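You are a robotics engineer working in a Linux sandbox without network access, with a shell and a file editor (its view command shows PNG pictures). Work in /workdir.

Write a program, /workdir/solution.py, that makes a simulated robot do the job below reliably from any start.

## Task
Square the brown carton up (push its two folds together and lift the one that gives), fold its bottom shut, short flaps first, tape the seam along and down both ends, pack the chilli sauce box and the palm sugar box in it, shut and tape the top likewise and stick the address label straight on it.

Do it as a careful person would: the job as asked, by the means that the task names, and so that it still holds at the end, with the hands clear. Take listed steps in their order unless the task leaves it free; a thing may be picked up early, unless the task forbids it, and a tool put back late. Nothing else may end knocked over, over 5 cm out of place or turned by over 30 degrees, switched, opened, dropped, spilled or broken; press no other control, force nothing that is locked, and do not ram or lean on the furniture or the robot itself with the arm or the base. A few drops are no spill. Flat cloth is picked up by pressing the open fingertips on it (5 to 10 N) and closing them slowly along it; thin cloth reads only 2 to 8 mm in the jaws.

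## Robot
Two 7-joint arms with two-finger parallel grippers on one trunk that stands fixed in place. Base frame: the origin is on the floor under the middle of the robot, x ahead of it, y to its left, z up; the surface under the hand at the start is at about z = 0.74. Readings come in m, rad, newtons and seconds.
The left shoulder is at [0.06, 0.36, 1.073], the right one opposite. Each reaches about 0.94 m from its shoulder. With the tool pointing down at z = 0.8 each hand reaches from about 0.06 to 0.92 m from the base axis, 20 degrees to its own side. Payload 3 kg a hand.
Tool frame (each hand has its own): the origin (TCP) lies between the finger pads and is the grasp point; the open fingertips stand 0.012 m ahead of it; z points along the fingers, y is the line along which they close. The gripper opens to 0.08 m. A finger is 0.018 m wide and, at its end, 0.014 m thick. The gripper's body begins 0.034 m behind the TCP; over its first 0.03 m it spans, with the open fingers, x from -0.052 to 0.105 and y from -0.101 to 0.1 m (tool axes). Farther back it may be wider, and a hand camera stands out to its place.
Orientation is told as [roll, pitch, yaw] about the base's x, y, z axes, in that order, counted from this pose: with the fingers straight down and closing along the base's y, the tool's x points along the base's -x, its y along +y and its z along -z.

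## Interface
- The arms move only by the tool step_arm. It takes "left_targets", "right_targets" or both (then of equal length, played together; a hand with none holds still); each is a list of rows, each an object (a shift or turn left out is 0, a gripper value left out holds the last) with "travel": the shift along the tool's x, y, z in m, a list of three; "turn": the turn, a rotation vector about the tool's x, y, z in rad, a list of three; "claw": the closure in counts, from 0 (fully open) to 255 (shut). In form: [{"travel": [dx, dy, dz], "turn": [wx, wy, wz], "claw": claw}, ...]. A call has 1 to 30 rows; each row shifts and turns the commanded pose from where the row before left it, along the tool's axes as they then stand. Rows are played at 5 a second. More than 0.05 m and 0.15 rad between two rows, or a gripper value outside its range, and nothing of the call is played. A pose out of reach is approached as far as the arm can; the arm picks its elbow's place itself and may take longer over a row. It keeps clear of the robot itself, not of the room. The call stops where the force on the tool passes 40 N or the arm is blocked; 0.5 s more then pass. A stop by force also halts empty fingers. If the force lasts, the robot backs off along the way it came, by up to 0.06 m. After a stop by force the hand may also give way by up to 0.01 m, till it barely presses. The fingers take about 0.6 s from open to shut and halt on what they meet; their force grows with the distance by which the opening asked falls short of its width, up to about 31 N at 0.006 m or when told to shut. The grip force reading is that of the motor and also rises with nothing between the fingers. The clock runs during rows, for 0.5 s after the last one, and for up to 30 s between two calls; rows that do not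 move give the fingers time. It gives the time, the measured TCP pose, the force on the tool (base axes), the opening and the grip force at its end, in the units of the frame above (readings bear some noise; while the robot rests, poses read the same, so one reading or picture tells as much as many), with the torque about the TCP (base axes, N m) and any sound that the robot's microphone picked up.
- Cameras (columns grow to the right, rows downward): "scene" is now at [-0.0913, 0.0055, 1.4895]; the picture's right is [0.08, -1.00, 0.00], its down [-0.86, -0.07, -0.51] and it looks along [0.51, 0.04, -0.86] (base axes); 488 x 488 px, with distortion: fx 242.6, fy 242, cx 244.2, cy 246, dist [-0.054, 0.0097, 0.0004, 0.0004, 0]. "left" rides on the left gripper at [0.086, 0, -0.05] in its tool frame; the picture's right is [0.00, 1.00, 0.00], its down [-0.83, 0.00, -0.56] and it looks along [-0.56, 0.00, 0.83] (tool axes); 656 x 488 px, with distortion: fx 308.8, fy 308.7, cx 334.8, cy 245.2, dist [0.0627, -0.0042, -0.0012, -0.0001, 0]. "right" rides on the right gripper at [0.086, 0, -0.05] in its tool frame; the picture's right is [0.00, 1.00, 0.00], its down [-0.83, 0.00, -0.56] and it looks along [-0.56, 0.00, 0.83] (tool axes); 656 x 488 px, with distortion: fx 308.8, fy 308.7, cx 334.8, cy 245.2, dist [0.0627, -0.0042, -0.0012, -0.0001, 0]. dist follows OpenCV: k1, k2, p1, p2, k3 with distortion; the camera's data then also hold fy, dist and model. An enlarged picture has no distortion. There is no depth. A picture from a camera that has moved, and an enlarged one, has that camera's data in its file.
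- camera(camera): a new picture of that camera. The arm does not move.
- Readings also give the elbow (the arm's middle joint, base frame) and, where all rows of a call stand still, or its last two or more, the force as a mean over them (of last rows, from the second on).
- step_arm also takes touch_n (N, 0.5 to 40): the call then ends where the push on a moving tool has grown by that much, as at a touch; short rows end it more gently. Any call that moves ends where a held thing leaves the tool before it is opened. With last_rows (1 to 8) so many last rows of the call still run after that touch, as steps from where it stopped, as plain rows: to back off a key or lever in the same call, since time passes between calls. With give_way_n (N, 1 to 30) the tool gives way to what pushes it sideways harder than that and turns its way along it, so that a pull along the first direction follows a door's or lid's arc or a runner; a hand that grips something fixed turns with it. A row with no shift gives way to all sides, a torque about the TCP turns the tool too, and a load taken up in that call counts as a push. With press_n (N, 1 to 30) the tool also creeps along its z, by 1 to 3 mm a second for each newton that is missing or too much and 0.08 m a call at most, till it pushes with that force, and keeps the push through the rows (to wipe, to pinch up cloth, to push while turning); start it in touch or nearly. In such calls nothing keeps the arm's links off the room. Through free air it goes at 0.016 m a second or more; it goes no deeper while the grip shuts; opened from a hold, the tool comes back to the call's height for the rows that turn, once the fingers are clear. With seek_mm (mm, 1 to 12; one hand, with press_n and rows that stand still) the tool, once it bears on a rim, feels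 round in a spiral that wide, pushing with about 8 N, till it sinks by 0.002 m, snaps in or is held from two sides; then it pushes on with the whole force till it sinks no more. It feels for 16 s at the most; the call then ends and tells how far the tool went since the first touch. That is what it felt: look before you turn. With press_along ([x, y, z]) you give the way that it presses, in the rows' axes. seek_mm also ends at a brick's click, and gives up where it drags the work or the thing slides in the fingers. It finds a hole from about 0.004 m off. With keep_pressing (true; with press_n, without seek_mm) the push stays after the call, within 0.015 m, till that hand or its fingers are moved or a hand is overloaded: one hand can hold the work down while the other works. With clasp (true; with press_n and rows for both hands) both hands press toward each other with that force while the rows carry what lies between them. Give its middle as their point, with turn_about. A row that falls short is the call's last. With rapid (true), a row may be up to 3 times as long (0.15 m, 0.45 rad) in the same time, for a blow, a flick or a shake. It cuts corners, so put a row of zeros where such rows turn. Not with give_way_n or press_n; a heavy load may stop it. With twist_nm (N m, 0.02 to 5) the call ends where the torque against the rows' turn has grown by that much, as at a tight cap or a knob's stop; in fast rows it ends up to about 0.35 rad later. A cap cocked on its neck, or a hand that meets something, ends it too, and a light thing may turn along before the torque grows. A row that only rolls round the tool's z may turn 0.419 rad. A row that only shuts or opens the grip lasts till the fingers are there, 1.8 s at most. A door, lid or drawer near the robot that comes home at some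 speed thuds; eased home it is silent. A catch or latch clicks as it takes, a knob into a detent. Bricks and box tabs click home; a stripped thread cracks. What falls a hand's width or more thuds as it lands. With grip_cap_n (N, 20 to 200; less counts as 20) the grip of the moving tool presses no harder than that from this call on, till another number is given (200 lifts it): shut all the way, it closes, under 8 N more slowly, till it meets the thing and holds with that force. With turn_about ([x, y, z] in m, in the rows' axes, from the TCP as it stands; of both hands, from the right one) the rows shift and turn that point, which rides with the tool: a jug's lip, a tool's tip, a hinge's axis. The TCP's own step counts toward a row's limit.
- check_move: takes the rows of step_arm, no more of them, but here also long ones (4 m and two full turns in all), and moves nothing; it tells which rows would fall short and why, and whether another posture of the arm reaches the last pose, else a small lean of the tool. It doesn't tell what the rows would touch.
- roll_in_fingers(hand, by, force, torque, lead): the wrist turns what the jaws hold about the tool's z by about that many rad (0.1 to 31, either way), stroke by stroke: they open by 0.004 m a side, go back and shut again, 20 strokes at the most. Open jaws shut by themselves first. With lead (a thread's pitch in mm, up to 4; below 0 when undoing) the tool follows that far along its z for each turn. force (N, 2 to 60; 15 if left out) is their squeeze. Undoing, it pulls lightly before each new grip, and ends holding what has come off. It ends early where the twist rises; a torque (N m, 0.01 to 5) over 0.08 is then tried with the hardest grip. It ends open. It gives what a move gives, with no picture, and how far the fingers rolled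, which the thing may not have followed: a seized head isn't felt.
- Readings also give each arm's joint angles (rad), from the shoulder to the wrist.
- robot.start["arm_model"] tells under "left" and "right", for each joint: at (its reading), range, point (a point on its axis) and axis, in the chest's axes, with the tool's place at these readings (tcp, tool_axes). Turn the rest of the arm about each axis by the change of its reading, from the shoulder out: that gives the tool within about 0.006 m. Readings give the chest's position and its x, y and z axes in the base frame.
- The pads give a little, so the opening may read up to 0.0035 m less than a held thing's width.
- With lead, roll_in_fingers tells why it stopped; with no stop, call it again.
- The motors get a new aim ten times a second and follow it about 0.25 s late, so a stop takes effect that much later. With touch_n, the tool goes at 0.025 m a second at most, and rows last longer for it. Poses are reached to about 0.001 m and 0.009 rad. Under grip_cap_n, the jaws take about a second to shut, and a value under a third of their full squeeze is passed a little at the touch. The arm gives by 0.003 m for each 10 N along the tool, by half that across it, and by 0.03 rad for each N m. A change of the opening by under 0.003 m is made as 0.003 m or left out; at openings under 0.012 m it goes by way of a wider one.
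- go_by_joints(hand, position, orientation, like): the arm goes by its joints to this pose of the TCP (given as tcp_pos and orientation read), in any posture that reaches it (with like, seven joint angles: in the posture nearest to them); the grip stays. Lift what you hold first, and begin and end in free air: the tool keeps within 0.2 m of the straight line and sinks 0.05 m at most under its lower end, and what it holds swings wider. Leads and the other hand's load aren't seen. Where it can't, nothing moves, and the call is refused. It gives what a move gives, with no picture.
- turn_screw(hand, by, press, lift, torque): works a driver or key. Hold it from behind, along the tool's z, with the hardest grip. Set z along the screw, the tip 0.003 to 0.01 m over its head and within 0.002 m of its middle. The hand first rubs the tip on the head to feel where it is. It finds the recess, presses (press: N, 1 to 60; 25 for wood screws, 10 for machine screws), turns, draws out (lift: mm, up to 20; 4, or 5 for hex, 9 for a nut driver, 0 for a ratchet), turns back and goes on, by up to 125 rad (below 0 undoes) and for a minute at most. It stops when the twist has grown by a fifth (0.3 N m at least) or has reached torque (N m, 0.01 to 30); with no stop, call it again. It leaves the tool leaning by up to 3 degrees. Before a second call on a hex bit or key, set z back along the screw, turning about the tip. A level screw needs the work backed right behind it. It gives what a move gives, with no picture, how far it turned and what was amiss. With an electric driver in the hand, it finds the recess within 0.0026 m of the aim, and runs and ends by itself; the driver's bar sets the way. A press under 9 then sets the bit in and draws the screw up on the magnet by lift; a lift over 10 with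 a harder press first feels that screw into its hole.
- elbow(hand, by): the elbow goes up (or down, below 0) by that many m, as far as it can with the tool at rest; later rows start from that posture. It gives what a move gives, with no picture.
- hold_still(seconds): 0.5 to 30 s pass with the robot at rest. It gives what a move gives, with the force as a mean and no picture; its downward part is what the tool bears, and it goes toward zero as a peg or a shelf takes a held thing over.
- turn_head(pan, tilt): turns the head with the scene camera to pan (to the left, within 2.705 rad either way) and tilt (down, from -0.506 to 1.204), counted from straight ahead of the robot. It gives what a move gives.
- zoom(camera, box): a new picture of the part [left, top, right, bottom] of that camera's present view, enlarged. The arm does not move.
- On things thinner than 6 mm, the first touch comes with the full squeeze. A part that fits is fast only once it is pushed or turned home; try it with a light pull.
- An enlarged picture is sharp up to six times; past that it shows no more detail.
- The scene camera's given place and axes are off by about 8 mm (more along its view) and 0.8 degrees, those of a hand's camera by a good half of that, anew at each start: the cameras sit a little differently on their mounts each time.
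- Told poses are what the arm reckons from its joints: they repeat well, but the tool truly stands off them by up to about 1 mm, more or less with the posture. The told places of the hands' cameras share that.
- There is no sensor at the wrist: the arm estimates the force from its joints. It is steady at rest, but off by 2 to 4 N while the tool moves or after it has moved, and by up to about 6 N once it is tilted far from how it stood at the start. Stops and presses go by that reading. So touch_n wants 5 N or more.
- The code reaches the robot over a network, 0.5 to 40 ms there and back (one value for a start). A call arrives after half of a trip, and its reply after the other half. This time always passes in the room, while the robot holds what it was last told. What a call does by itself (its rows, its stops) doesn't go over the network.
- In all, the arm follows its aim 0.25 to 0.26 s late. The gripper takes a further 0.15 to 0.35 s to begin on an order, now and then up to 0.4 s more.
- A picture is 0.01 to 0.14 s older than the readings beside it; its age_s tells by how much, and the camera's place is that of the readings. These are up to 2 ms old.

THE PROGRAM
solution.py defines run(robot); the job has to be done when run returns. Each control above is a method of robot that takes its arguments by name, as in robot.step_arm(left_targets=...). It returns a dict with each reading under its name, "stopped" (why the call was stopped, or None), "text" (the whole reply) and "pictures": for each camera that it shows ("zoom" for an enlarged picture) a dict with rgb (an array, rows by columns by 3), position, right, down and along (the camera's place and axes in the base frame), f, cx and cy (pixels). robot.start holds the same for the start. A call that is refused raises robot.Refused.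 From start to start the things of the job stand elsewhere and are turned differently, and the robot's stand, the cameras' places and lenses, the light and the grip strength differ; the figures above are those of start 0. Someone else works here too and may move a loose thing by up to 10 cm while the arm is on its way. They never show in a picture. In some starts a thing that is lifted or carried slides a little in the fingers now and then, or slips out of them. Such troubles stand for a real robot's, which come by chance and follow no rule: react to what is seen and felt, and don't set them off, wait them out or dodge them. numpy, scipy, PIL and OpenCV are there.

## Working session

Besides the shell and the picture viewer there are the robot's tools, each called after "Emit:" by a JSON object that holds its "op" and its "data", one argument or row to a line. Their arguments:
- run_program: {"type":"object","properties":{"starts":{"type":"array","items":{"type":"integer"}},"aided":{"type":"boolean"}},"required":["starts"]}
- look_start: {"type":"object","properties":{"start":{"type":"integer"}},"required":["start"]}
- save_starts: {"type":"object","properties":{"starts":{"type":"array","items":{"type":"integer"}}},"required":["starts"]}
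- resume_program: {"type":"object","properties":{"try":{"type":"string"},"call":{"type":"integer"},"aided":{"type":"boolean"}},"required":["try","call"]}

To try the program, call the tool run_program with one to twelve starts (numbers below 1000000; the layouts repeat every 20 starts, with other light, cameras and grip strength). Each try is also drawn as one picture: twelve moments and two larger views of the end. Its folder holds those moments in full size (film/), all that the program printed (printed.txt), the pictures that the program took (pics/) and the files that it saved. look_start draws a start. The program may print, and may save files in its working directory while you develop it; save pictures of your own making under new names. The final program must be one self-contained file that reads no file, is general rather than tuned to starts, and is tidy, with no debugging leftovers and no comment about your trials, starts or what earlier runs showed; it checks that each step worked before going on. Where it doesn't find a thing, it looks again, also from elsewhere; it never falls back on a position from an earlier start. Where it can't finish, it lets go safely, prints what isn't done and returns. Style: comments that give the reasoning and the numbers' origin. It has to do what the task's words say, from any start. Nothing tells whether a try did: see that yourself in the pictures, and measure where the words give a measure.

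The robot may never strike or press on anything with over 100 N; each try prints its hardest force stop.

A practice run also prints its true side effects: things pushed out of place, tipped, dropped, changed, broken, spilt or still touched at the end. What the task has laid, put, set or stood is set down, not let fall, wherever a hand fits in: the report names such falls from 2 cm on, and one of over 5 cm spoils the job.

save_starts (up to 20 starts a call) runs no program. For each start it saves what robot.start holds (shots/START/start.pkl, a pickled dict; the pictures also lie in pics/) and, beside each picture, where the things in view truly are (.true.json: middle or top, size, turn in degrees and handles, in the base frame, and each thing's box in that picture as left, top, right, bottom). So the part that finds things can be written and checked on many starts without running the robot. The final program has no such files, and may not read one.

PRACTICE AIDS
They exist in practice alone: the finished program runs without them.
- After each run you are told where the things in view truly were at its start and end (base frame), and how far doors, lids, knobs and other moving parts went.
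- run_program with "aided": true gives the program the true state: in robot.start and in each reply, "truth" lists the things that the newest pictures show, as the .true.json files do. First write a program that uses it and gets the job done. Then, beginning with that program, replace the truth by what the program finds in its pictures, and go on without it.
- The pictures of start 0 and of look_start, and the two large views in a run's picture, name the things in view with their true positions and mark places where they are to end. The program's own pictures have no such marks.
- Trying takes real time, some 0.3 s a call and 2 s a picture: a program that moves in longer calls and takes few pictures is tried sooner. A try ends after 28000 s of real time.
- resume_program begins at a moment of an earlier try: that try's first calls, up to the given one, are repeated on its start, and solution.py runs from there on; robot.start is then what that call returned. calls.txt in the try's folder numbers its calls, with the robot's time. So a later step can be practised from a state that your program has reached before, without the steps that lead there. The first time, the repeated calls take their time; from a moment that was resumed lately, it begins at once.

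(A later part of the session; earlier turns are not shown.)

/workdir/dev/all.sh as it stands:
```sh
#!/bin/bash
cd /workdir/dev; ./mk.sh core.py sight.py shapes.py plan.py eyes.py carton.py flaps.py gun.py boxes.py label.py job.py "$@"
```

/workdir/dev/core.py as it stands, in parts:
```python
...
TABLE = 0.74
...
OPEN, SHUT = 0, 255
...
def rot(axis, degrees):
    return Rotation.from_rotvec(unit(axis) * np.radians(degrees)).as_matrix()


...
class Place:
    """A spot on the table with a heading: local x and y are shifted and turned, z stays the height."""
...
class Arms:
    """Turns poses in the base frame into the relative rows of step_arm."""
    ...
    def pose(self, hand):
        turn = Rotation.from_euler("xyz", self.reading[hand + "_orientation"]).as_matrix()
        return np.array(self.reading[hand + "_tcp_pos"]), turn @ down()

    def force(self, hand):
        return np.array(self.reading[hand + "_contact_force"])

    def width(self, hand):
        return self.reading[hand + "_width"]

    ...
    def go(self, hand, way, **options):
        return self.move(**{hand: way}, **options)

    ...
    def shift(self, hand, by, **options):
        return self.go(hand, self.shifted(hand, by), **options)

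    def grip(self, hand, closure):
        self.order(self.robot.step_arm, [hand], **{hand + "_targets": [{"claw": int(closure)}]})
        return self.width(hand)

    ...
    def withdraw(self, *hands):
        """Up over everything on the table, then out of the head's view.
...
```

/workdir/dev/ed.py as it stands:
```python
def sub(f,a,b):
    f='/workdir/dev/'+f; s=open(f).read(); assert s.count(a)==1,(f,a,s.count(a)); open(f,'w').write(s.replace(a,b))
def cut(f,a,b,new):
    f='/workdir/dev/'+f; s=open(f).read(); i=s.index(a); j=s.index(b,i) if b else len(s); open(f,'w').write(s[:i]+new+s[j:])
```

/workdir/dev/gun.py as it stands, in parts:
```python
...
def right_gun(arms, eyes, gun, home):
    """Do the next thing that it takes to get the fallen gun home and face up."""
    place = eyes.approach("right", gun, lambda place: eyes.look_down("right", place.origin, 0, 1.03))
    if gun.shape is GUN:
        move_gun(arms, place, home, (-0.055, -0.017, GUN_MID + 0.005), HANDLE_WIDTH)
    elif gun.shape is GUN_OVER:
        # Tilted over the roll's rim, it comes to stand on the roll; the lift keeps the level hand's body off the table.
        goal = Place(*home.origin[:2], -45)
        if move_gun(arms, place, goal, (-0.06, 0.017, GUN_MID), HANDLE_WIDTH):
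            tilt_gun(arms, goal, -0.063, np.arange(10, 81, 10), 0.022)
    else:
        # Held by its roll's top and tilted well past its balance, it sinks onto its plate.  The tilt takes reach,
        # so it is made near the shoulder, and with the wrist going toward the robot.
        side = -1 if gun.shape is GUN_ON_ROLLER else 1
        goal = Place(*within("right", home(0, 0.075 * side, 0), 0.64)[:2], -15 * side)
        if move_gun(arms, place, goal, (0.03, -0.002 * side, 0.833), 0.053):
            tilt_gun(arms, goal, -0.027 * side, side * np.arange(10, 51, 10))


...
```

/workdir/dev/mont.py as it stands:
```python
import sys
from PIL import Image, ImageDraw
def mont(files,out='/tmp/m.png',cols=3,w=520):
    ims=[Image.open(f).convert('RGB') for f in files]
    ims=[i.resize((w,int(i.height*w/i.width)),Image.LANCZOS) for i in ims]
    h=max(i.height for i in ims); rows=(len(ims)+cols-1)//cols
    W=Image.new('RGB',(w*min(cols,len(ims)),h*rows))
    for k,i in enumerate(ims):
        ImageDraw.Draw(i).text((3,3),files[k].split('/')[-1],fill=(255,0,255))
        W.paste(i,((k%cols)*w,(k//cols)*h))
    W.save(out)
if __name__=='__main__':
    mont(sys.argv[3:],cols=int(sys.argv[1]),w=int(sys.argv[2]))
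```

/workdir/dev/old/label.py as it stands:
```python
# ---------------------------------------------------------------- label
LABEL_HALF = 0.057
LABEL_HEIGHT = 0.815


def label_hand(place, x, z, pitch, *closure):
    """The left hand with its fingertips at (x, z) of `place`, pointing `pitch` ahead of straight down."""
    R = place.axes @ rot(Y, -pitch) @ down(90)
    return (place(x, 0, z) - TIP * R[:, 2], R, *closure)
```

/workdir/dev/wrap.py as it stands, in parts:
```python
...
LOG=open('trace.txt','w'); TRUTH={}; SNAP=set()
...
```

View /tmp/m.png

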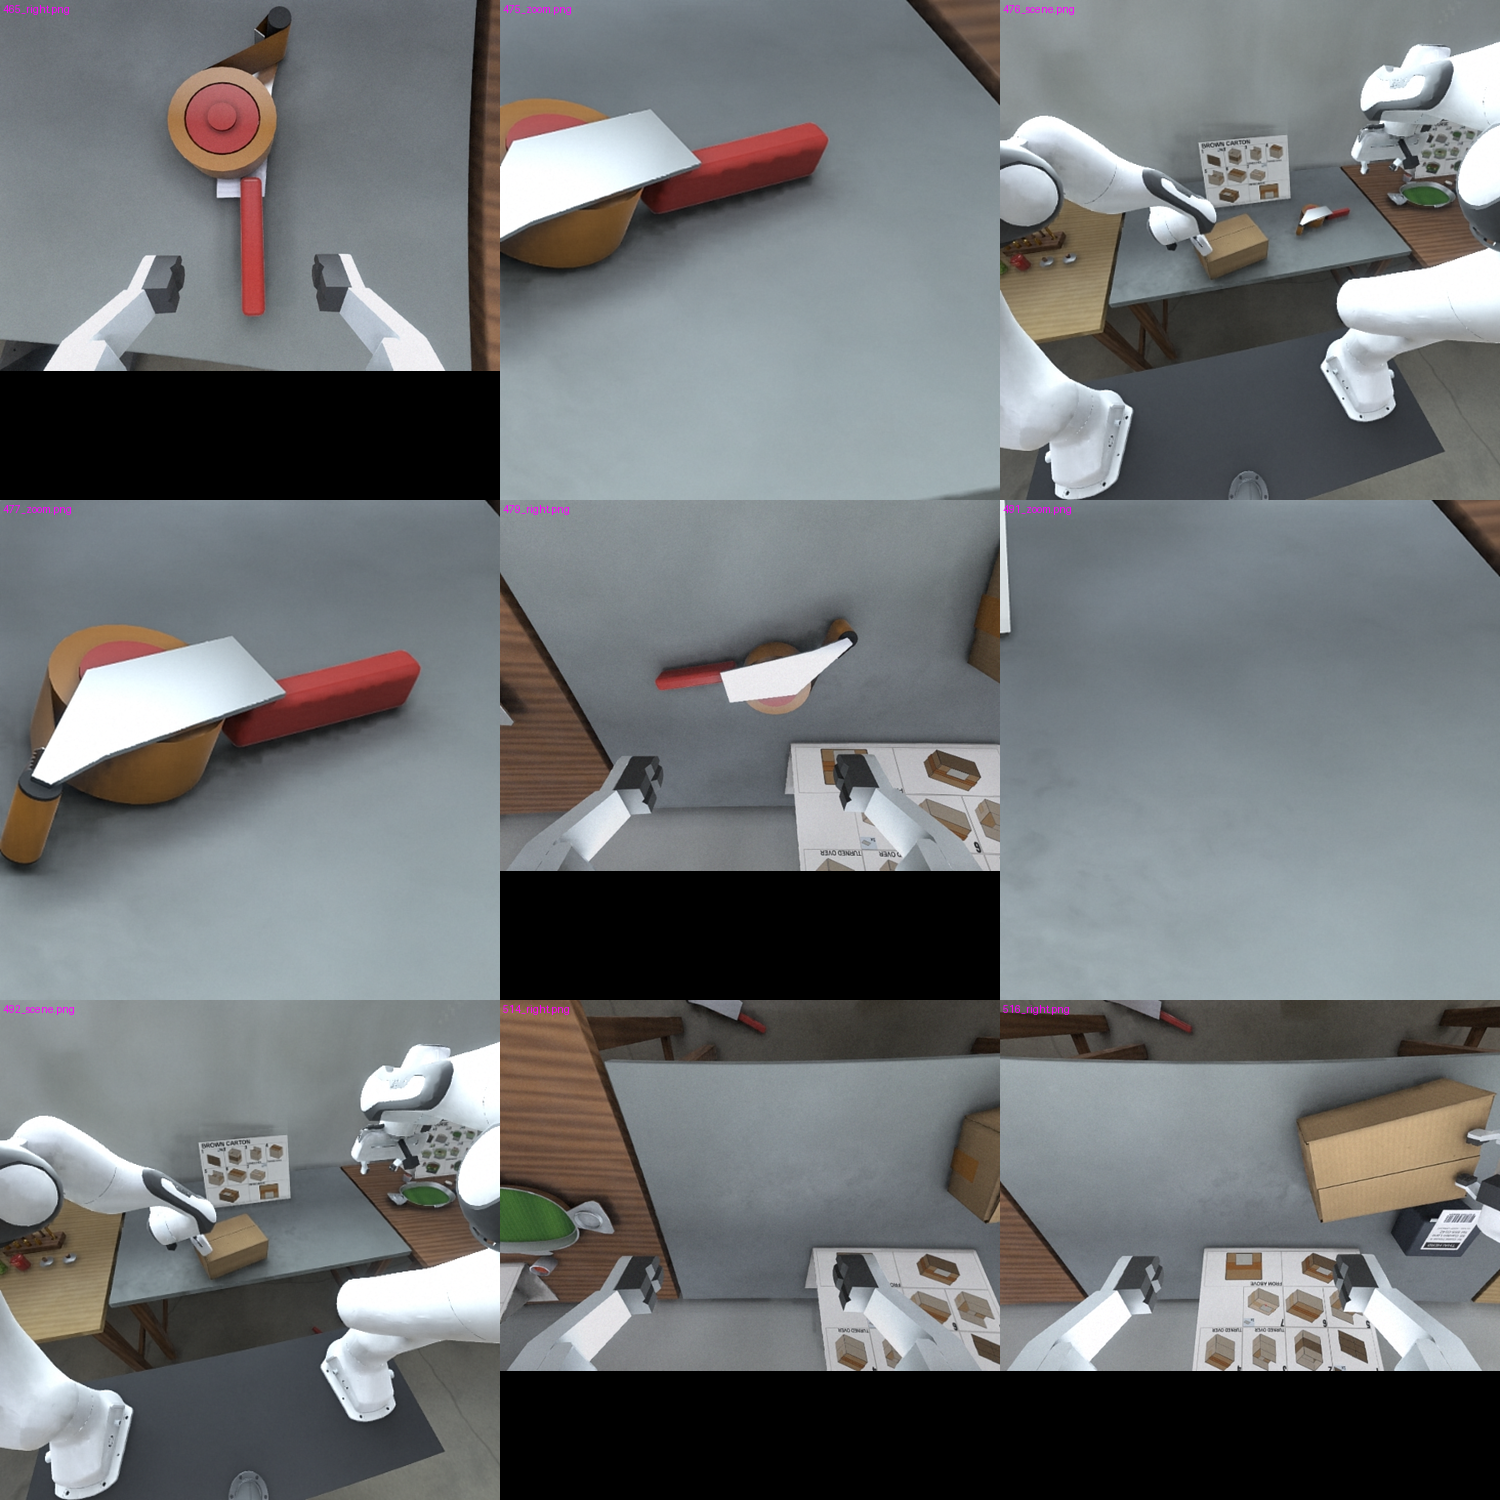

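```bash
cd /workdir/dev && cat > /tmp/x1.py <<'EOF'
def run(robot):
    np.set_printoptions(precision=3,suppress=True)
    arms=Arms(robot)
    def snap():
        o=robot.zoom(camera='scene',box=[250,160,420,330]); g=[t for t in o.get('truth',[]) if 'gun' in t['name']]
        print(arms.pose('right')[0],arms.width('right'),arms.force('right'),[(t['centre'],t['yaw']) for t in g])
    p,R=arms.aim['right']; snap()
    yaw=-45; spot=rot(Z,yaw)@np.array([-0.06,0.017,0]); place=Place(*(p-spot)[:2],yaw); print(place.origin)
    edge,angles,lift=-0.063,np.arange(10,81,10),0.022; pivot=place(0,edge,TABLE)
    way=[(pivot + tilt @ (p - pivot) + lift * angle / angles[-1] * Z, tilt @ R) for angle in angles for tilt in [rot(place.axes @ X, angle)]]
    arms.go('right',way,step=0.01); snap()
    arms.grip('right',OPEN); snap()
    for i in range(2): arms.shift("right", -0.03 * arms.aim["right"][1][:, 2], step=0.008); snap()
    arms.grip('right',OPEN); snap()
    arms.shift('right',0.1*Z); snap()
    arms.withdraw('right'); snap()
EOF
./all.sh /tmp/x1.py
```

```text
1721 /workdir/solution.py
```

Emit:
{"op": "resume_program", "data": {
  "try": "122_start804",
  "call": 434,
  "aided": true
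}}

```text
start 804: the program ran to its end; ended at 785 s after 16 calls; force stops 0; side effects: kit carton back top is still touched; kit carton front top is still touched; picture: runs/123_start804/film.png
truly, at the start (base frame, m): brown carton middle [0.605, -0.145, 0.742], turned -90.0 degrees; chilli sauce box middle [0.504, 0.037, 0.775], turned -7.0 degrees; brown carton inside top [0.56, -0.145, 0.828], turned -90.0 degrees; palm sugar box middle [0.49, 0.192, 0.765], turned -154.0 degrees; address label middle [0.725, 0.105, 0.815], turned -90.0 degrees; brown carton back wall middle [0.605, -0.315, 0.752], turned to 178.0 degrees (shut 90.0, open 0.0); brown carton back top flap middle [0.699, -0.315, 0.752], turned to 0.0 degrees (shut 90.0, open 0.0); brown carton front top flap middle [0.699, -0.145, 0.742], turned to 0.0 degrees (shut 90.0, open 0.0); brown carton back bottom flap middle [0.511, -0.315, 0.752], turned to 0.0 degrees (shut 90.0, open 0.0); brown carton left wall middle [0.605, -0.11, 0.749], turned to 2.0 degrees (shut 90.0, open 0.0); brown carton left top flap middle [0.695, -0.11, 0.749], turned to 0.0 degrees (shut 90.0, open 0.0); brown carton front bottom flap middle [0.511, -0.145, 0.742], turned to 0.0 degrees (shut 90.0, open 0.0); brown carton left bottom flap middle [0.515, -0.11, 0.749], turned to 0.0 degrees (shut 90.0, open 0.0); label feeder middle [0.751, 0.105, 0.777], turned -90.0 degrees; leaflet middle [0.964, -0.23, 0.873], turned -90.0 degrees; red tape gun middle [0.624, -0.571, 0.769], turned 10.0 degrees
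truly, at the end (base frame, m): brown carton middle [0.476, -0.102, 0.792], turned 105.0 degrees; chilli sauce box middle [0.615, -0.083, 0.782], turned -74.0 degrees; brown carton inside top [0.56, -0.079, 0.748], turned 105.0 degrees; palm sugar box middle [0.529, -0.107, 0.772], turned 106.0 degrees; address label middle [0.725, 0.105, 0.815], turned -90.0 degrees; brown carton right wall middle [0.528, 0.04, 0.792], turned to 89.0 degrees (shut 90.0, open 0.0); brown carton back top flap middle [0.602, -0.065, 0.846], turned to 85.6 degrees (shut 90.0, open 0.0); brown carton front top flap middle [0.518, -0.091, 0.846], turned to 85.4 degrees (shut 90.0, open 0.0); brown carton back wall middle [0.643, -0.054, 0.792], turned to 91.0 degrees (shut 90.0, open 0.0); brown carton back bottom flap middle [0.602, -0.065, 0.742], turned to 90.0 degrees (shut 90.0, open 0.0); brown carton front bottom flap middle [0.518, -0.091, 0.742], turned to 90.0 degrees (shut 90.0, open 0.0); brown carton left top flap middle [0.58, -0.154, 0.839], turned to 89.5 degrees (shut 90.0, open 0.0); brown carton left bottom flap middle [0.58, -0.154, 0.745], turned to 89.7 degrees (shut 90.0, open 0.0); brown carton left wall middle [0.592, -0.196, 0.792], turned to 89.0 degrees (shut 90.0, open 0.0); label feeder middle [0.751, 0.105, 0.777], turned -90.0 degrees; red tape gun middle [0.638, -0.57, 0.769], turned 9.0 degrees
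truly, parts that move: brown carton back wall turns from 90 (shut) to 0 (open) degrees: 178 at the start, 45 to 178 on the way, 91 at the end; brown carton back top flap turns from 90 (shut) to 0 (open) degrees: 0 at the start, -89.3 to 89.6 on the way, 85.6 at the end; brown carton front top flap turns from 90 (shut) to 0 (open) degrees: 0 at the start, -89.1 to 90 on the way, 85.4 at the end; brown carton back bottom flap turns from 90 (shut) to 0 (open) degrees: 0 at the start, -88.2 to 90.3 on the way, 90 at the end; brown carton left wall turns from 90 (shut) to 0 (open) degrees: 2 at the start, 2 to 135 on the way, 89 at the end; brown carton left top flap turns from 90 (shut) to 0 (open) degrees: 0 at the start, 0 to 89.7 on the way, 89.5 at the end; brown carton front bottom flap turns from 90 (shut) to 0 (open) degrees: 0 at the start, -2 to 90.1 on the way, 90 at the end; brown carton left bottom flap turns from 90 (shut) to 0 (open) degrees: 0 at the start, 0 to 90 on the way, 89.7 at the end
[ 0.598 -0.518  0.805] 0.0 [0.6 2.5 1.1] [([0.638, -0.57, 0.769], 9.0)]
[ 0.628 -0.572  0.   ]
[ 0.505 -0.609  0.853] 0.0 [0.1 4.1 0. ] [([0.638, -0.57, 0.769], 9.0)]
[ 0.505 -0.609  0.852] 0.0796 [-1.2  4.3 -0.2] [([0.638, -0.57, 0.769], 9.0)]
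[ 0.484 -0.63   0.857] 0.0796 [0.5 5.  0.2] [([0.638, -0.57, 0.769], 9.0)]
[ 0.463 -0.651  0.863] 0.0796 [ 0.7  3.6 -0.8] [([0.638, -0.57, 0.769], 9.0)]
[ 0.463 -0.65   0.863] 0.0796 [ 0.7  3.3 -0.6] [([0.638, -0.57, 0.769], 9.0)]
[ 0.463 -0.65   0.962] 0.0796 [-0.1  3.4 -0.8] [([0.638, -0.57, 0.769], 9.0)]
[ 0.45 -0.52  1.14] 0.0796 [-0.5  0.1  0.7] [([0.638, -0.57, 0.769], 9.0)]
```

```bash
cd /workdir && R=$(ls -d runs/* | tail -1); rm -f /tmp/m.png; python3 dev/mont.py 4 400 $(ls $R/pics/*zoom.png | tail -8)
```

```text
(no output)
```

View /tmp/m.png

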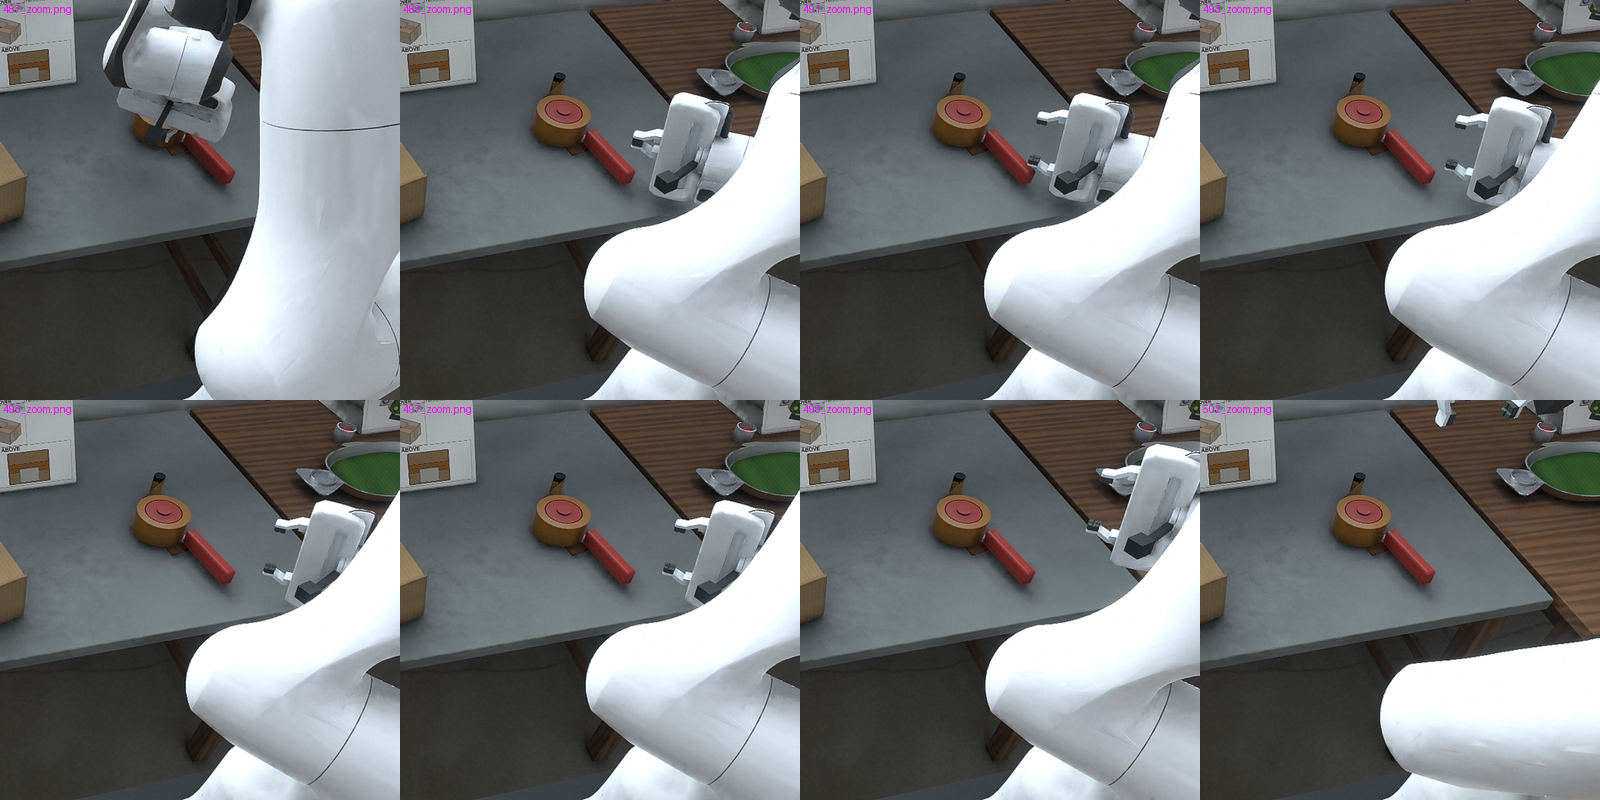

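```bash
cd /workdir/dev && cat xdrop.py; grep -l "tilt_gun" ../runs/*/trace.txt | tr '\n' ' '; for r in $(grep -l "tilt_gun" ../runs/1*/trace.txt); do echo $r; grep -E "tilt_gun:.*|find gun|approach gun" $r | grep -A4 -B1 tilt_gun | sed -E 's/ +/ /g' | cut -c1-75 | grep -vE "w0.0[78]" | head -8; done | head -70
```

```text
LAST=0
GUN_ON_ROLL,GUN_LEVEL=GUN_SHAPES[2:4]
def true_gun(T):
    t=T.get('red tape gun')
    if not t: return None,None
    h=np.array(t['handles'][0]); tilt=t.get('tilt',0)
    sh=GUN if tilt<45 else GUN_OVER if tilt>135 else GUN_LEVEL if t['centre'][2]>0.797 else GUN_ON_ROLL if h[2]>0.764 else GUN_ON_ROLLER
    d=np.array(t['centre'])-h; yaw=t['yaw']+(180 if d[0]*cos(t['yaw'])+d[1]*sin(t['yaw'])<0 else 0)
    return sh,Place(*t['centre'][:2],wrap(yaw))
NAMES={id(globals()[n]):n for n in('GUN','GUN_OVER','GUN_ON_ROLL','GUN_ON_ROLLER','GUN_LEVEL')}
def extra(job,spy):
    a=job.arms; job.prepare(); e=job.eyes; g=job.gun
    pickle.dump(dict(mounts=e.mounts,edges=(e.front,e.left)),open('state1.pkl','wb'))
    _find=Eyes.find; seq=[]
    def find(s,t,hands=HANDS):
        s.look('scene'); sh,P=true_gun(spy.T)
        if sh is None:
            r=_find(s,t,hands); seq.append('?%s%s'%(NAMES[id(t.shape)][4:],r)); return r
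        print('# gunpic',spy.n,NAMES[id(sh)],*P.origin[:2],P.yaw,spy.T['red tape gun'],file=LOG,flush=True)
        if USE_TRUTH:
            t.shape=sh; t.place,share=fit([s.close_up(sh,P)],sh,P); seq.append('%s(%.2f,%.2f,%.0f)%.2f'%(NAMES[id(sh)][4:],*P.origin[:2],P.yaw,share)); return t.place
        r=_find(s,t,hands); seq.append('%s(%.2f,%.2f,%.0f)'%(NAMES[id(sh)][4:],*P.origin[:2],P.yaw)+('' if t.shape is sh and r.near(P,0.02,8) else 'WRONG %s %s'%(NAMES[id(t.shape)],r))); return r
    Eyes.find=find
    rng=np.random.default_rng(int(abs(job.gun_home.origin[0])*1e6))
    for k in range(N):
        stage=[9,10,12,8,13,7,11,6,10,5][k%10]; seq.clear()
        try:
            with suppress(Slipped):
                grip_gun(a,e,g); way=raising_way(g.place,15,Grip()); a.go('right',way[1:stage+1],step=0.03)
                if stage==13: a.shift('right',np.array([rng.uniform(-.05,0),rng.uniform(0,.1),0.05]))
            job.tidy_gun()
        finally: print(stage,*seq)
USE_TRUTH=False; N=10
../runs/093_start0/trace.txt ../runs/093_start10/trace.txt ../runs/093_start19/trace.txt ../runs/093_start6/trace.txt ../runs/094_start0/trace.txt ../runs/094_start10/trace.txt ../runs/094_start19/trace.txt ../runs/094_start6/trace.txt ../runs/095_start200/trace.txt ../runs/098_start309/trace.txt ../runs/098_start315/trace.txt ../runs/098_start316/trace.txt ../runs/099_start407/trace.txt ../runs/104_start400/trace.txt ../runs/104_start515/trace.txt ../runs/113_start509/trace.txt ../runs/113_start706/trace.txt ../runs/113_start718/trace.txt ../runs/121_start706/trace.txt ../runs/104_start400/trace.txt
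# approach gun (0.7166, -0.6032, 107.4 deg) err -1.0 0.7 0.4 0.89
487 831 step right_gun tilt_gun:1179 r[ 0.621 -0.509 0.818] F[ 2. -2. -4.] 
488 832 step right_gun tilt_gun:1181 r[ 0.621 -0.509 0.818] F[ 1. -2. -1.] 
489 834 step right_gun tilt_gun:1182 r[ 0.632 -0.553 0.858] F[-2. 1. -1.] w
# find gun (0.5894, -0.5265, -2.6 deg) err 1.4 -0.4 -0.6 0.33
# approach gun (0.5886, -0.5256, -1.6 deg) err 0.6 0.4 0.4 0.82
# find gun (0.5915, -0.5100, 13.7 deg) err 1.5 -0.4 -1.3 0.84
# approach gun (0.5869, -0.5109, 15.1 deg) err -3.2 -0.0 0.1 0.82
../runs/104_start515/trace.txt
# approach gun (0.5934, -0.4478, 76.4 deg) 0.44
486 863 step right_gun tilt_gun:1179 r[ 0.543 -0.586 0.846] F[-3. -4. -9.] 
487 864 step right_gun tilt_gun:1181 r[ 0.543 -0.585 0.846] F[-3. -2. -5.] 
488 866 step right_gun tilt_gun:1182 r[ 0.501 -0.627 0.856] F[-2. -4. -6.] 
# find gun (0.5298, -0.6429, -19.0 deg) 0.56
# approach gun (0.5316, -0.6438, -17.5 deg) err 3.0 2.3 1.5 0.56
503 892 step right_gun tilt_gun:1179 r[ 0.674 -0.572 0.82 ] F[-2. -4. -5.] 
504 894 step right_gun tilt_gun:1181 r[ 0.674 -0.573 0.819] F[ 0. -4. -4.] 
../runs/113_start509/trace.txt
# approach gun (0.6715, -0.7607, 115.8 deg) err 0.1 -0.6 0.8 0.87
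479 863 step right_gun tilt_gun:1222 r[ 0.607 -0.573 0.819] F[ 1. -0. -3.] 
480 864 step right_gun tilt_gun:1224 r[ 0.608 -0.573 0.819] F[ 0. -0. 0.] w
481 867 step right_gun tilt_gun:1225 r[ 0.615 -0.618 0.857] F[1. 1. 1.] w0.
# find gun (0.5736, -0.5883, -6.3 deg) err 2.6 -0.1 -1.3 0.35
# approach gun (0.5722, -0.5876, -5.1 deg) err 1.2 0.6 -0.1 0.83
# find gun (0.5778, -0.5724, 7.8 deg) err 2.7 -0.8 -1.2 0.42
# approach gun (0.5728, -0.5722, 9.2 deg) err -2.2 0.2 0.2 0.81
../runs/113_start706/trace.txt
# approach gun (0.7989, -0.4381, 126.1 deg) err 1.1 -1.8 1.1 0.93
282 489 step right_gun tilt_gun:1222 r[ 0.784 -0.554 0.832] F[-1. 1. -3.] w
# find gun (0.7477, -0.5041, 12.5 deg) 0.50
# approach gun (0.7479, -0.5030, 11.9 deg) err 3.3 1.3 -0.1 0.82
300 520 step right_gun tilt_gun:1222 r[ 0.783 -0.553 0.83 ] F[-0. -0. -2.] 
# find gun (0.7427, -0.5011, 13.2 deg) 0.81
# approach gun (0.7418, -0.5000, 12.6 deg) err 3.1 1.4 0.6 0.81
313 543 step right_gun tilt_gun:1222 r[ 0.783 -0.554 0.831] F[-1. -1. -3.] 
../runs/113_start718/trace.txt
# approach gun (0.6092, -0.5048, 114.1 deg) err 0.7 -1.6 1.1 0.83
189 321 step right_gun tilt_gun:1222 r[ 0.656 -0.544 0.819] F[ 0. 1. -5.] w
190 322 step right_gun tilt_gun:1224 r[ 0.657 -0.544 0.819] F[ 1. -0. -1.] 
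191 324 step right_gun tilt_gun:1225 r[ 0.657 -0.59 0.857] F[-1. -0. -2.] w
# find gun (0.6253, -0.5544, -15.4 deg) err 3.1 1.5 -0.4 0.81
# approach gun (0.6271, -0.5532, -14.0 deg) err 4.5 3.1 1.0 0.80
# find gun (0.6241, -0.5384, 1.3 deg) err 4.1 0.4 -0.7 0.37
# approach gun (0.6174, -0.5391, 2.4 deg) err -2.6 -0.0 0.4 0.86
../runs/121_start706/trace.txt
# approach gun (0.7985, -0.4381, 126.0 deg) err 1.3 -1.5 1.0 0.91
197 492 step right_gun tilt_gun:1222 r[ 0.693 -0.58 0.82 ] F[-1. -0. -5.] w
198 493 step right_gun tilt_gun:1224 r[ 0.693 -0.58 0.82 ] F[-1. -1. -2.] w
199 495 step right_gun tilt_gun:1225 r[ 0.682 -0.624 0.858] F[-1. 1. -1.] w
# find gun (0.6618, -0.5751, -32.6 deg) 0.31
# approach gun (0.6608, -0.5734, -32.2 deg) 0.89
# find gun (0.7624, -0.5752, 9.9 deg) 0.80
```

```bash
cd /workdir/dev && python3 - <<'EOF'
from ed import *
sub('gun.py','''level hand's body off the table.
        goal = Place(*home.origin[:2], -45)
''','''level hand's body off the table.
        # That takes it 0.1 m toward the robot, so it starts from the middle of the table's depth.
        goal = Place(eyes.front + 0.29, home.origin[1], -45)
''')
EOF
cp xdrop.py /tmp/x1.py; cat >> /tmp/x1.py <<'EOF'
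N=8
def tilt_gun(arms, place, edge, angles, lift=0.0):
    def snap():
        if lift: arms.robot.zoom(camera='scene',box=[240,150,410,320]); print('# snap',arms.robot.n,arms.robot.T.get('red tape gun'),file=LOG,flush=True)
    (p, R), pivot = arms.aim["right"], place(0, edge, TABLE)
    arms.go("right", [(pivot + tilt @ (p - pivot) + lift * angle / angles[-1] * Z, tilt @ R)
                      for angle in angles for tilt in [rot(place.axes @ X, angle)]], step=0.01); snap()
    arms.grip("right", OPEN); snap()
    arms.shift("right", -0.06 * arms.aim["right"][1][:, 2], step=0.008); snap()
EOF
./all.sh wrap.py /tmp/x1.py
```

```text
1835 /workdir/solution.py
```

Emit:
{"op": "run_program", "data": {
  "starts": [804,816,802,800],
  "aided": true
}}

```text
start 804: the program ran to its end; ended at 256 s after 168 calls; force stops 3, the hardest at 40 N; side effects: none; picture: runs/124_start804/film.png
truly, at the start (base frame, m): brown carton middle [0.605, -0.145, 0.742], turned -90.0 degrees; chilli sauce box middle [0.504, 0.037, 0.775], turned -7.0 degrees; brown carton inside top [0.56, -0.145, 0.828], turned -90.0 degrees; palm sugar box middle [0.49, 0.192, 0.765], turned -154.0 degrees; address label middle [0.725, 0.105, 0.815], turned -90.0 degrees; brown carton back wall middle [0.605, -0.315, 0.752], turned to 178.0 degrees (shut 90.0, open 0.0); brown carton back top flap middle [0.699, -0.315, 0.752], turned to 0.0 degrees (shut 90.0, open 0.0); brown carton front top flap middle [0.699, -0.145, 0.742], turned to 0.0 degrees (shut 90.0, open 0.0); brown carton back bottom flap middle [0.511, -0.315, 0.752], turned to 0.0 degrees (shut 90.0, open 0.0); brown carton left wall middle [0.605, -0.11, 0.749], turned to 2.0 degrees (shut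 90.0, open 0.0); brown carton left top flap middle [0.695, -0.11, 0.749], turned to 0.0 degrees (shut 90.0, open 0.0); brown carton front bottom flap middle [0.511, -0.145, 0.742], turned to 0.0 degrees (shut 90.0, open 0.0); brown carton left bottom flap middle [0.515, -0.11, 0.749], turned to 0.0 degrees (shut 90.0, open 0.0); label feeder middle [0.751, 0.105, 0.777], turned -90.0 degrees; leaflet middle [0.964, -0.23, 0.873], turned -90.0 degrees; red tape gun middle [0.624, -0.571, 0.769], turned 10.0 degrees
truly, at the end (base frame, m): brown carton middle [0.553, -0.082, 0.742], turned -75.0 degrees; chilli sauce box middle [0.699, 0.257, 0.775], turned -30.0 degrees; brown carton inside top [0.51, -0.093, 0.828], turned -75.0 degrees; palm sugar box middle [0.504, 0.304, 0.765], turned 180.0 degrees; address label middle [0.725, 0.105, 0.815], turned -90.0 degrees; label feeder middle [0.751, 0.105, 0.777], turned -90.0 degrees; brown carton left wall middle [0.544, -0.048, 0.749], turned to 2.0 degrees (shut 90.0, open 0.0); brown carton left top flap middle [0.631, -0.024, 0.749], turned to 0.0 degrees (shut 90.0, open 0.0); brown carton left bottom flap middle [0.457, -0.071, 0.748], turned to 0.3 degrees (shut 90.0, open 0.0); brown carton front top flap middle [0.644, -0.057, 0.742], turned to 0.0 degrees (shut 90.0, open 0.0); brown carton front bottom flap middle [0.463, -0.106, 0.742], turned to 0.0 degrees (shut 90.0, open 0.0)
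truly, parts that move: brown carton back wall turns from 90 (shut) to 0 (open) degrees: 178 at the start, 178 to 178 on the way, 178 at the end; brown carton back top flap turns from 90 (shut) to 0 (open) degrees: 0 at the start, 0 to 0 on the way, 0 at the end; brown carton front top flap turns from 90 (shut) to 0 (open) degrees: 0 at the start, 0 to 0 on the way, 0 at the end; brown carton back bottom flap turns from 90 (shut) to 0 (open) degrees: 0 at the start, 0 to 0 on the way, 0 at the end; brown carton left wall turns from 90 (shut) to 0 (open) degrees: 2 at the start, 2 to 2 on the way, 2 at the end; brown carton left top flap turns from 90 (shut) to 0 (open) degrees: 0 at the start, 0 to 0 on the way, 0 at the end; brown carton front bottom flap turns from 90 (shut) to 0 (open) degrees: 0 at the start, 0 to 0 on the way, 0 at the end; brown carton left bottom flap turns from 90 (shut) to 0 (open) degrees: 0 at the start, 0 to 0.3 on the way, 0.3 at the end
SPY 115 tidy_gun withdraw:272 ['heard: thud']
9 OVER(0.63,-0.65,94) (0.47,-0.53,69) (0.63,-0.57,9)
SPY 160 right_gun move_gun:1210 stopped in row 8 (right hand): the force on the tool passed its limit at 40 N (the readings are from after the stop) (hand on the other arm); the commanded pose is now the measured one ['stops so far: 1, the hardest at 40 N']
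SPY 162 tidy_gun withdraw:269 stopped in row 3 (right hand): the force on the tool passed its limit at 40 N (the readings are from after the stop) (hand on the other arm); the commanded pose is now the measured one ['stops so far: 2, the hardest at 40 N']
10 ?ON_ROLL(0.6902, 0.2684, 171.2 deg) ?ON_ROLL(0.6901, 0.2683, 171.3 deg)
TROUBLE call 162 stopped in row 3 (right hand): the force on the tool passed its limit at 40 N (the readings are from after the stop) (hand on the other arm); the commanded pose is now the measured one [('extra', 1822), ('tidy_gun', 1628), ('withdraw', 269), ('go', 237), ('move', 184), ('order', 212)]
SPY 168  withdraw:269 stopped in row 2 (right hand): the force on the tool passed its limit at 40 N (the readings are from after the stop) (hand on the other arm); the commanded pose is now the measured one ['stops so far: 3, the hardest at 40 N']

start 816: the program ran to its end; ended at 727 s after 425 calls; force stops 0; side effects: none; picture: runs/124_start816/film.png
truly, at the start (base frame, m): chilli sauce box middle [0.466, 0.046, 0.775], turned 4.0 degrees; brown carton inside top [0.465, -0.213, 0.828], turned -76.0 degrees; palm sugar box middle [0.532, 0.141, 0.765], turned -6.0 degrees; address label middle [0.684, 0.076, 0.815], turned -123.0 degrees; brown carton back wall middle [0.548, -0.368, 0.752], turned to 178.0 degrees (shut 90.0, open 0.0); brown carton back bottom flap middle [0.457, -0.39, 0.752], turned to 0.0 degrees (shut 90.0, open 0.0); brown carton back top flap middle [0.639, -0.346, 0.752], turned to 0.0 degrees (shut 90.0, open 0.0); brown carton left wall middle [0.5, -0.169, 0.749], turned to 2.0 degrees (shut 90.0, open 0.0); label feeder middle [0.706, 0.062, 0.777], turned -123.0 degrees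; brown carton front bottom flap middle [0.417, -0.225, 0.742], turned to 0.0 degrees (shut 90.0, open 0.0); brown carton left bottom flap middle [0.413, -0.19, 0.749], turned to 0.0 degrees (shut 90.0, open 0.0); brown carton front top flap middle [0.6, -0.181, 0.742], turned to 0.0 degrees (shut 90.0, open 0.0); brown carton left top flap middle [0.588, -0.148, 0.749], turned to 0.0 degrees (shut 90.0, open 0.0)
truly, at the end (base frame, m): brown carton middle [0.509, -0.076, 0.742], turned -82.0 degrees; chilli sauce box middle [0.741, 0.219, 0.775], turned -60.0 degrees; brown carton inside top [0.465, -0.082, 0.828], turned -82.0 degrees; palm sugar box middle [0.576, 0.238, 0.765], turned -30.0 degrees; address label middle [0.684, 0.076, 0.815], turned -123.0 degrees; red tape gun middle [0.658, -0.632, 0.769], turned 27.0 degrees
truly, parts that move: brown carton back wall turns from 90 (shut) to 0 (open) degrees: 178 at the start, 178 to 178 on the way, 178 at the end; brown carton back bottom flap turns from 90 (shut) to 0 (open) degrees: 0 at the start, 0 to 0.2 on the way, 0.2 at the end; brown carton back top flap turns from 90 (shut) to 0 (open) degrees: 0 at the start, 0 to 0 on the way, 0 at the end; brown carton left wall turns from 90 (shut) to 0 (open) degrees: 2 at the start, 2 to 2 on the way, 2 at the end; brown carton front bottom flap turns from 90 (shut) to 0 (open) degrees: 0 at the start, 0 to 0.1 on the way, 0 at the end; brown carton left bottom flap turns from 90 (shut) to 0 (open) degrees: 0 at the start, 0 to 0.3 on the way, 0.3 at the end; brown carton front top flap turns from 90 (shut) to 0 (open) degrees: 0 at the start, 0 to 0 on the way, 0 at the end; brown carton left top flap turns from 90 (shut) to 0 (open) degrees: 0 at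 the start, 0 to 0 on the way, 0 at the end
SPY 116 tidy_gun withdraw:272 ['heard: thud']
9 OVER(0.67,-0.64,114) (0.48,-0.57,68) (0.66,-0.63,27)
10 ?(0.8031, -0.5051, 128.1 deg) (0.66,-0.63,27)
12 ON_ROLL(0.67,-0.62,104) (0.60,-0.65,-33) (0.65,-0.64,27)
SPY 237 tidy_gun withdraw:272 ['heard: thud']
8 OVER(0.67,-0.69,113) (0.46,-0.56,72) (0.66,-0.64,27)
SPY 264  tidy_gun:1627 ['heard: thud']
13 ON_ROLL(0.67,-0.69,99) (0.59,-0.66,-32) (0.66,-0.63,27)
7 ON_ROLL(0.63,-0.73,107) (0.59,-0.65,-29) (0.66,-0.63,27)
11 ON_ROLL(0.67,-0.53,95) (0.60,-0.65,-37) (0.66,-0.64,27)
6 ?(0.6502, -0.7172, 96.5 deg) (0.66,-0.63,27)
done t=725 calls 425 real 776

start 802: the program ran to its end; ended at 220 s after 157 calls; force stops 0; side effects: kit tape gun on the floor; picture: runs/124_start802/film.png
truly, at the start (base frame, m): brown carton middle [0.577, -0.103, 0.742], turned -88.0 degrees; chilli sauce box middle [0.614, 0.185, 0.775], turned -94.0 degrees; brown carton inside top [0.533, -0.105, 0.828], turned -88.0 degrees; palm sugar box middle [0.521, 0.249, 0.765], turned -85.0 degrees; address label middle [0.79, 0.13, 0.815], turned -110.0 degrees; brown carton back wall middle [0.583, -0.273, 0.752], turned to 178.0 degrees (shut 90.0, open 0.0); brown carton back bottom flap middle [0.49, -0.276, 0.752], turned to 0.0 degrees (shut 90.0, open 0.0); brown carton left wall middle [0.576, -0.068, 0.749], turned to 2.0 degrees (shut 90.0, open 0.0); brown carton back top flap middle [0.677, -0.27, 0.752], turned to 0.0 degrees (shut 90.0, open 0.0); brown carton front bottom flap middle [0.484, -0.106, 0.742], turned to 0.0 degrees (shut 90.0, open 0.0); brown carton left bottom flap middle [0.486, -0.071, 0.749], turned to 0.0 degrees (shut 90.0, open 0.0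); brown carton front top flap middle [0.671, -0.1, 0.742], turned to 0.0 degrees (shut 90.0, open 0.0); brown carton left top flap middle [0.666, -0.065, 0.749], turned to 0.0 degrees (shut 90.0, open 0.0); label feeder middle [0.815, 0.122, 0.777], turned -110.0 degrees; red tape gun middle [0.678, -0.517, 0.769], turned 12.0 degrees
truly, at the end (base frame, m): brown carton middle [0.595, -0.081, 0.742], turned -76.0 degrees; chilli sauce box middle [0.71, 0.293, 0.775], turned -60.0 degrees; brown carton inside top [0.552, -0.092, 0.828], turned -76.0 degrees; palm sugar box middle [0.547, 0.324, 0.765], turned 0.0 degrees; address label middle [0.79, 0.13, 0.815], turned -110.0 degrees
truly, parts that move: brown carton back wall turns from 90 (shut) to 0 (open) degrees: 178 at the start, 178 to 178 on the way, 178 at the end; brown carton back bottom flap turns from 90 (shut) to 0 (open) degrees: 0 at the start, 0 to 0 on the way, 0 at the end; brown carton left wall turns from 90 (shut) to 0 (open) degrees: 2 at the start, 2 to 2 on the way, 2 at the end; brown carton back top flap turns from 90 (shut) to 0 (open) degrees: 0 at the start, 0 to 0 on the way, 0 at the end; brown carton front bottom flap turns from 90 (shut) to 0 (open) degrees: 0 at the start, 0 to 0.1 on the way, 0.1 at the end; brown carton left bottom flap turns from 90 (shut) to 0 (open) degrees: 0 at the start, 0 to 0.3 on the way, 0.3 at the end; brown carton front top flap turns from 90 (shut) to 0 (open) degrees: 0 at the start, 0 to 0 on the way, 0 at the end; brown carton left top flap turns from 90 (shut) to 0 (open) degrees: 0 at the start, 0 to 0 on the way, 0 at the end
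SPY 125 tidy_gun withdraw:272 ['heard: thud, thud, thud']
9 OVER(0.65,-0.59,95)
TROUBLE call 154 the tape gun is not to be seen [('extra', 1822), ('tidy_gun', 1629), ('find', 1809), ('w', 1753), ('find', 725)]

start 800: the program ran to its end; ended at 409 s after 260 calls; force stops 3, the hardest at 40 N; side effects: none; picture: runs/124_start800/film.png
truly, at the start (base frame, m): brown carton middle [0.43, -0.037, 0.742], turned -68.0 degrees; chilli sauce box middle [0.462, 0.191, 0.775], turned 8.0 degrees; brown carton inside top [0.388, -0.054, 0.828], turned -68.0 degrees; palm sugar box middle [0.472, 0.337, 0.765], turned -175.0 degrees; address label middle [0.646, 0.199, 0.815], turned -116.0 degrees; label feeder middle [0.67, 0.188, 0.777], turned -116.0 degrees; leaflet middle [0.78, -0.174, 0.873], turned -93.0 degrees; brown carton back top flap middle [0.581, -0.16, 0.752], turned to 0.0 degrees (shut 90.0, open 0.0); brown carton back wall middle [0.494, -0.195, 0.752], turned to 178.0 degrees (shut 90.0, open 0.0); brown carton left top flap middle [0.5, 0.029, 0.749], turned to 0.0 degrees (shut 90.0, open 0.0); brown carton back bottom flap middle [0.407, -0.23, 0.752], turned to 0.0 degrees (shut 90.0, open 0.0); brown carton front top flap middle [0.517, -0.002, 0.742], turned to 0.0 degrees (shut 90.0, open 0.0); brown carton left wall middle [0.417, -0.005, 0.749], turned to 2.0 degrees (shut 90.0, open 0.0)
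truly, at the end (base frame, m): brown carton middle [0.469, -0.064, 0.742], turned -75.0 degrees; chilli sauce box middle [0.643, 0.37, 0.775], turned -30.0 degrees; brown carton inside top [0.426, -0.076, 0.828], turned -75.0 degrees; palm sugar box middle [0.472, 0.337, 0.765], turned -175.0 degrees; address label middle [0.646, 0.199, 0.815], turned -116.0 degrees; red tape gun middle [0.588, -0.51, 0.769], turned 15.0 degrees; label feeder middle [0.67, 0.188, 0.777], turned -116.0 degrees
truly, parts that move: brown carton back top flap turns from 90 (shut) to 0 (open) degrees: 0 at the start, -0.3 to 0 on the way, -0.3 at the end; brown carton back wall turns from 90 (shut) to 0 (open) degrees: 178 at the start, 178 to 178 on the way, 178 at the end; brown carton left top flap turns from 90 (shut) to 0 (open) degrees: 0 at the start, 0 to 0 on the way, 0 at the end; brown carton back bottom flap turns from 90 (shut) to 0 (open) degrees: 0 at the start, 0 to 0.4 on the way, 0.4 at the end; brown carton front top flap turns from 90 (shut) to 0 (open) degrees: 0 at the start, 0 to 0 on the way, 0 at the end; brown carton left wall turns from 90 (shut) to 0 (open) degrees: 2 at the start, 2 to 2 on the way, 2 at the end; brown carton left bottom flap turns from 90 (shut) to 0 (open) degrees: 0 at the start, 0 to 0.2 on the way, 0.2 at the end; brown carton front bottom flap turns from 90 (shut) to 0 (open) degrees: 0 at the start, 0 to 0.1 on the way, 0.1 at the end
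SPY 107 tidy_gun withdraw:272 ['heard: thud']
9 OVER(0.64,-0.66,124) ON_ROLL(0.45,-0.51,89)WRONG GUN_ON_ROLL (0.4426, -0.5427, 89.7 deg) (0.54,-0.52,-33) (0.59,-0.51,15)
SPY 183 right_gun move_gun:1210 stopped in row 9 (right hand): the force on the tool passed its limit at 40 N (the readings are from after the stop); the commanded pose is now the measured one ['stops so far: 1, the hardest at 40 N']
SPY 191 right_gun move_gun:1210 stopped in row 9 (right hand): the force on the tool passed its limit at 40 N (the readings are from after the stop); the commanded pose is now the measured one ['stops so far: 2, the hardest at 40 N']
SPY 199 right_gun move_gun:1210 stopped in row 9 (right hand): the force on the tool passed its limit at 40 N (the readings are from after the stop); the commanded pose is now the measured one ['stops so far: 3, the hardest at 40 N']
10 ?(0.8055, -0.4436, -184.0 deg) ?(0.8050, -0.4427, -182.6 deg) ?(0.8050, -0.4428, -182.6 deg) ?(0.8049, -0.4427, -182.6 deg) ?(0.8030, -0.4416, -183.1 deg) ?(0.8031, -0.4420, -183.1 deg) ?(0.8051, -0.4428, -182.4 deg) (0.59,-0.52,80)
TROUBLE call 254 the gun does not come back to its place [('extra', 1822), ('tidy_gun', 1633)]
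```

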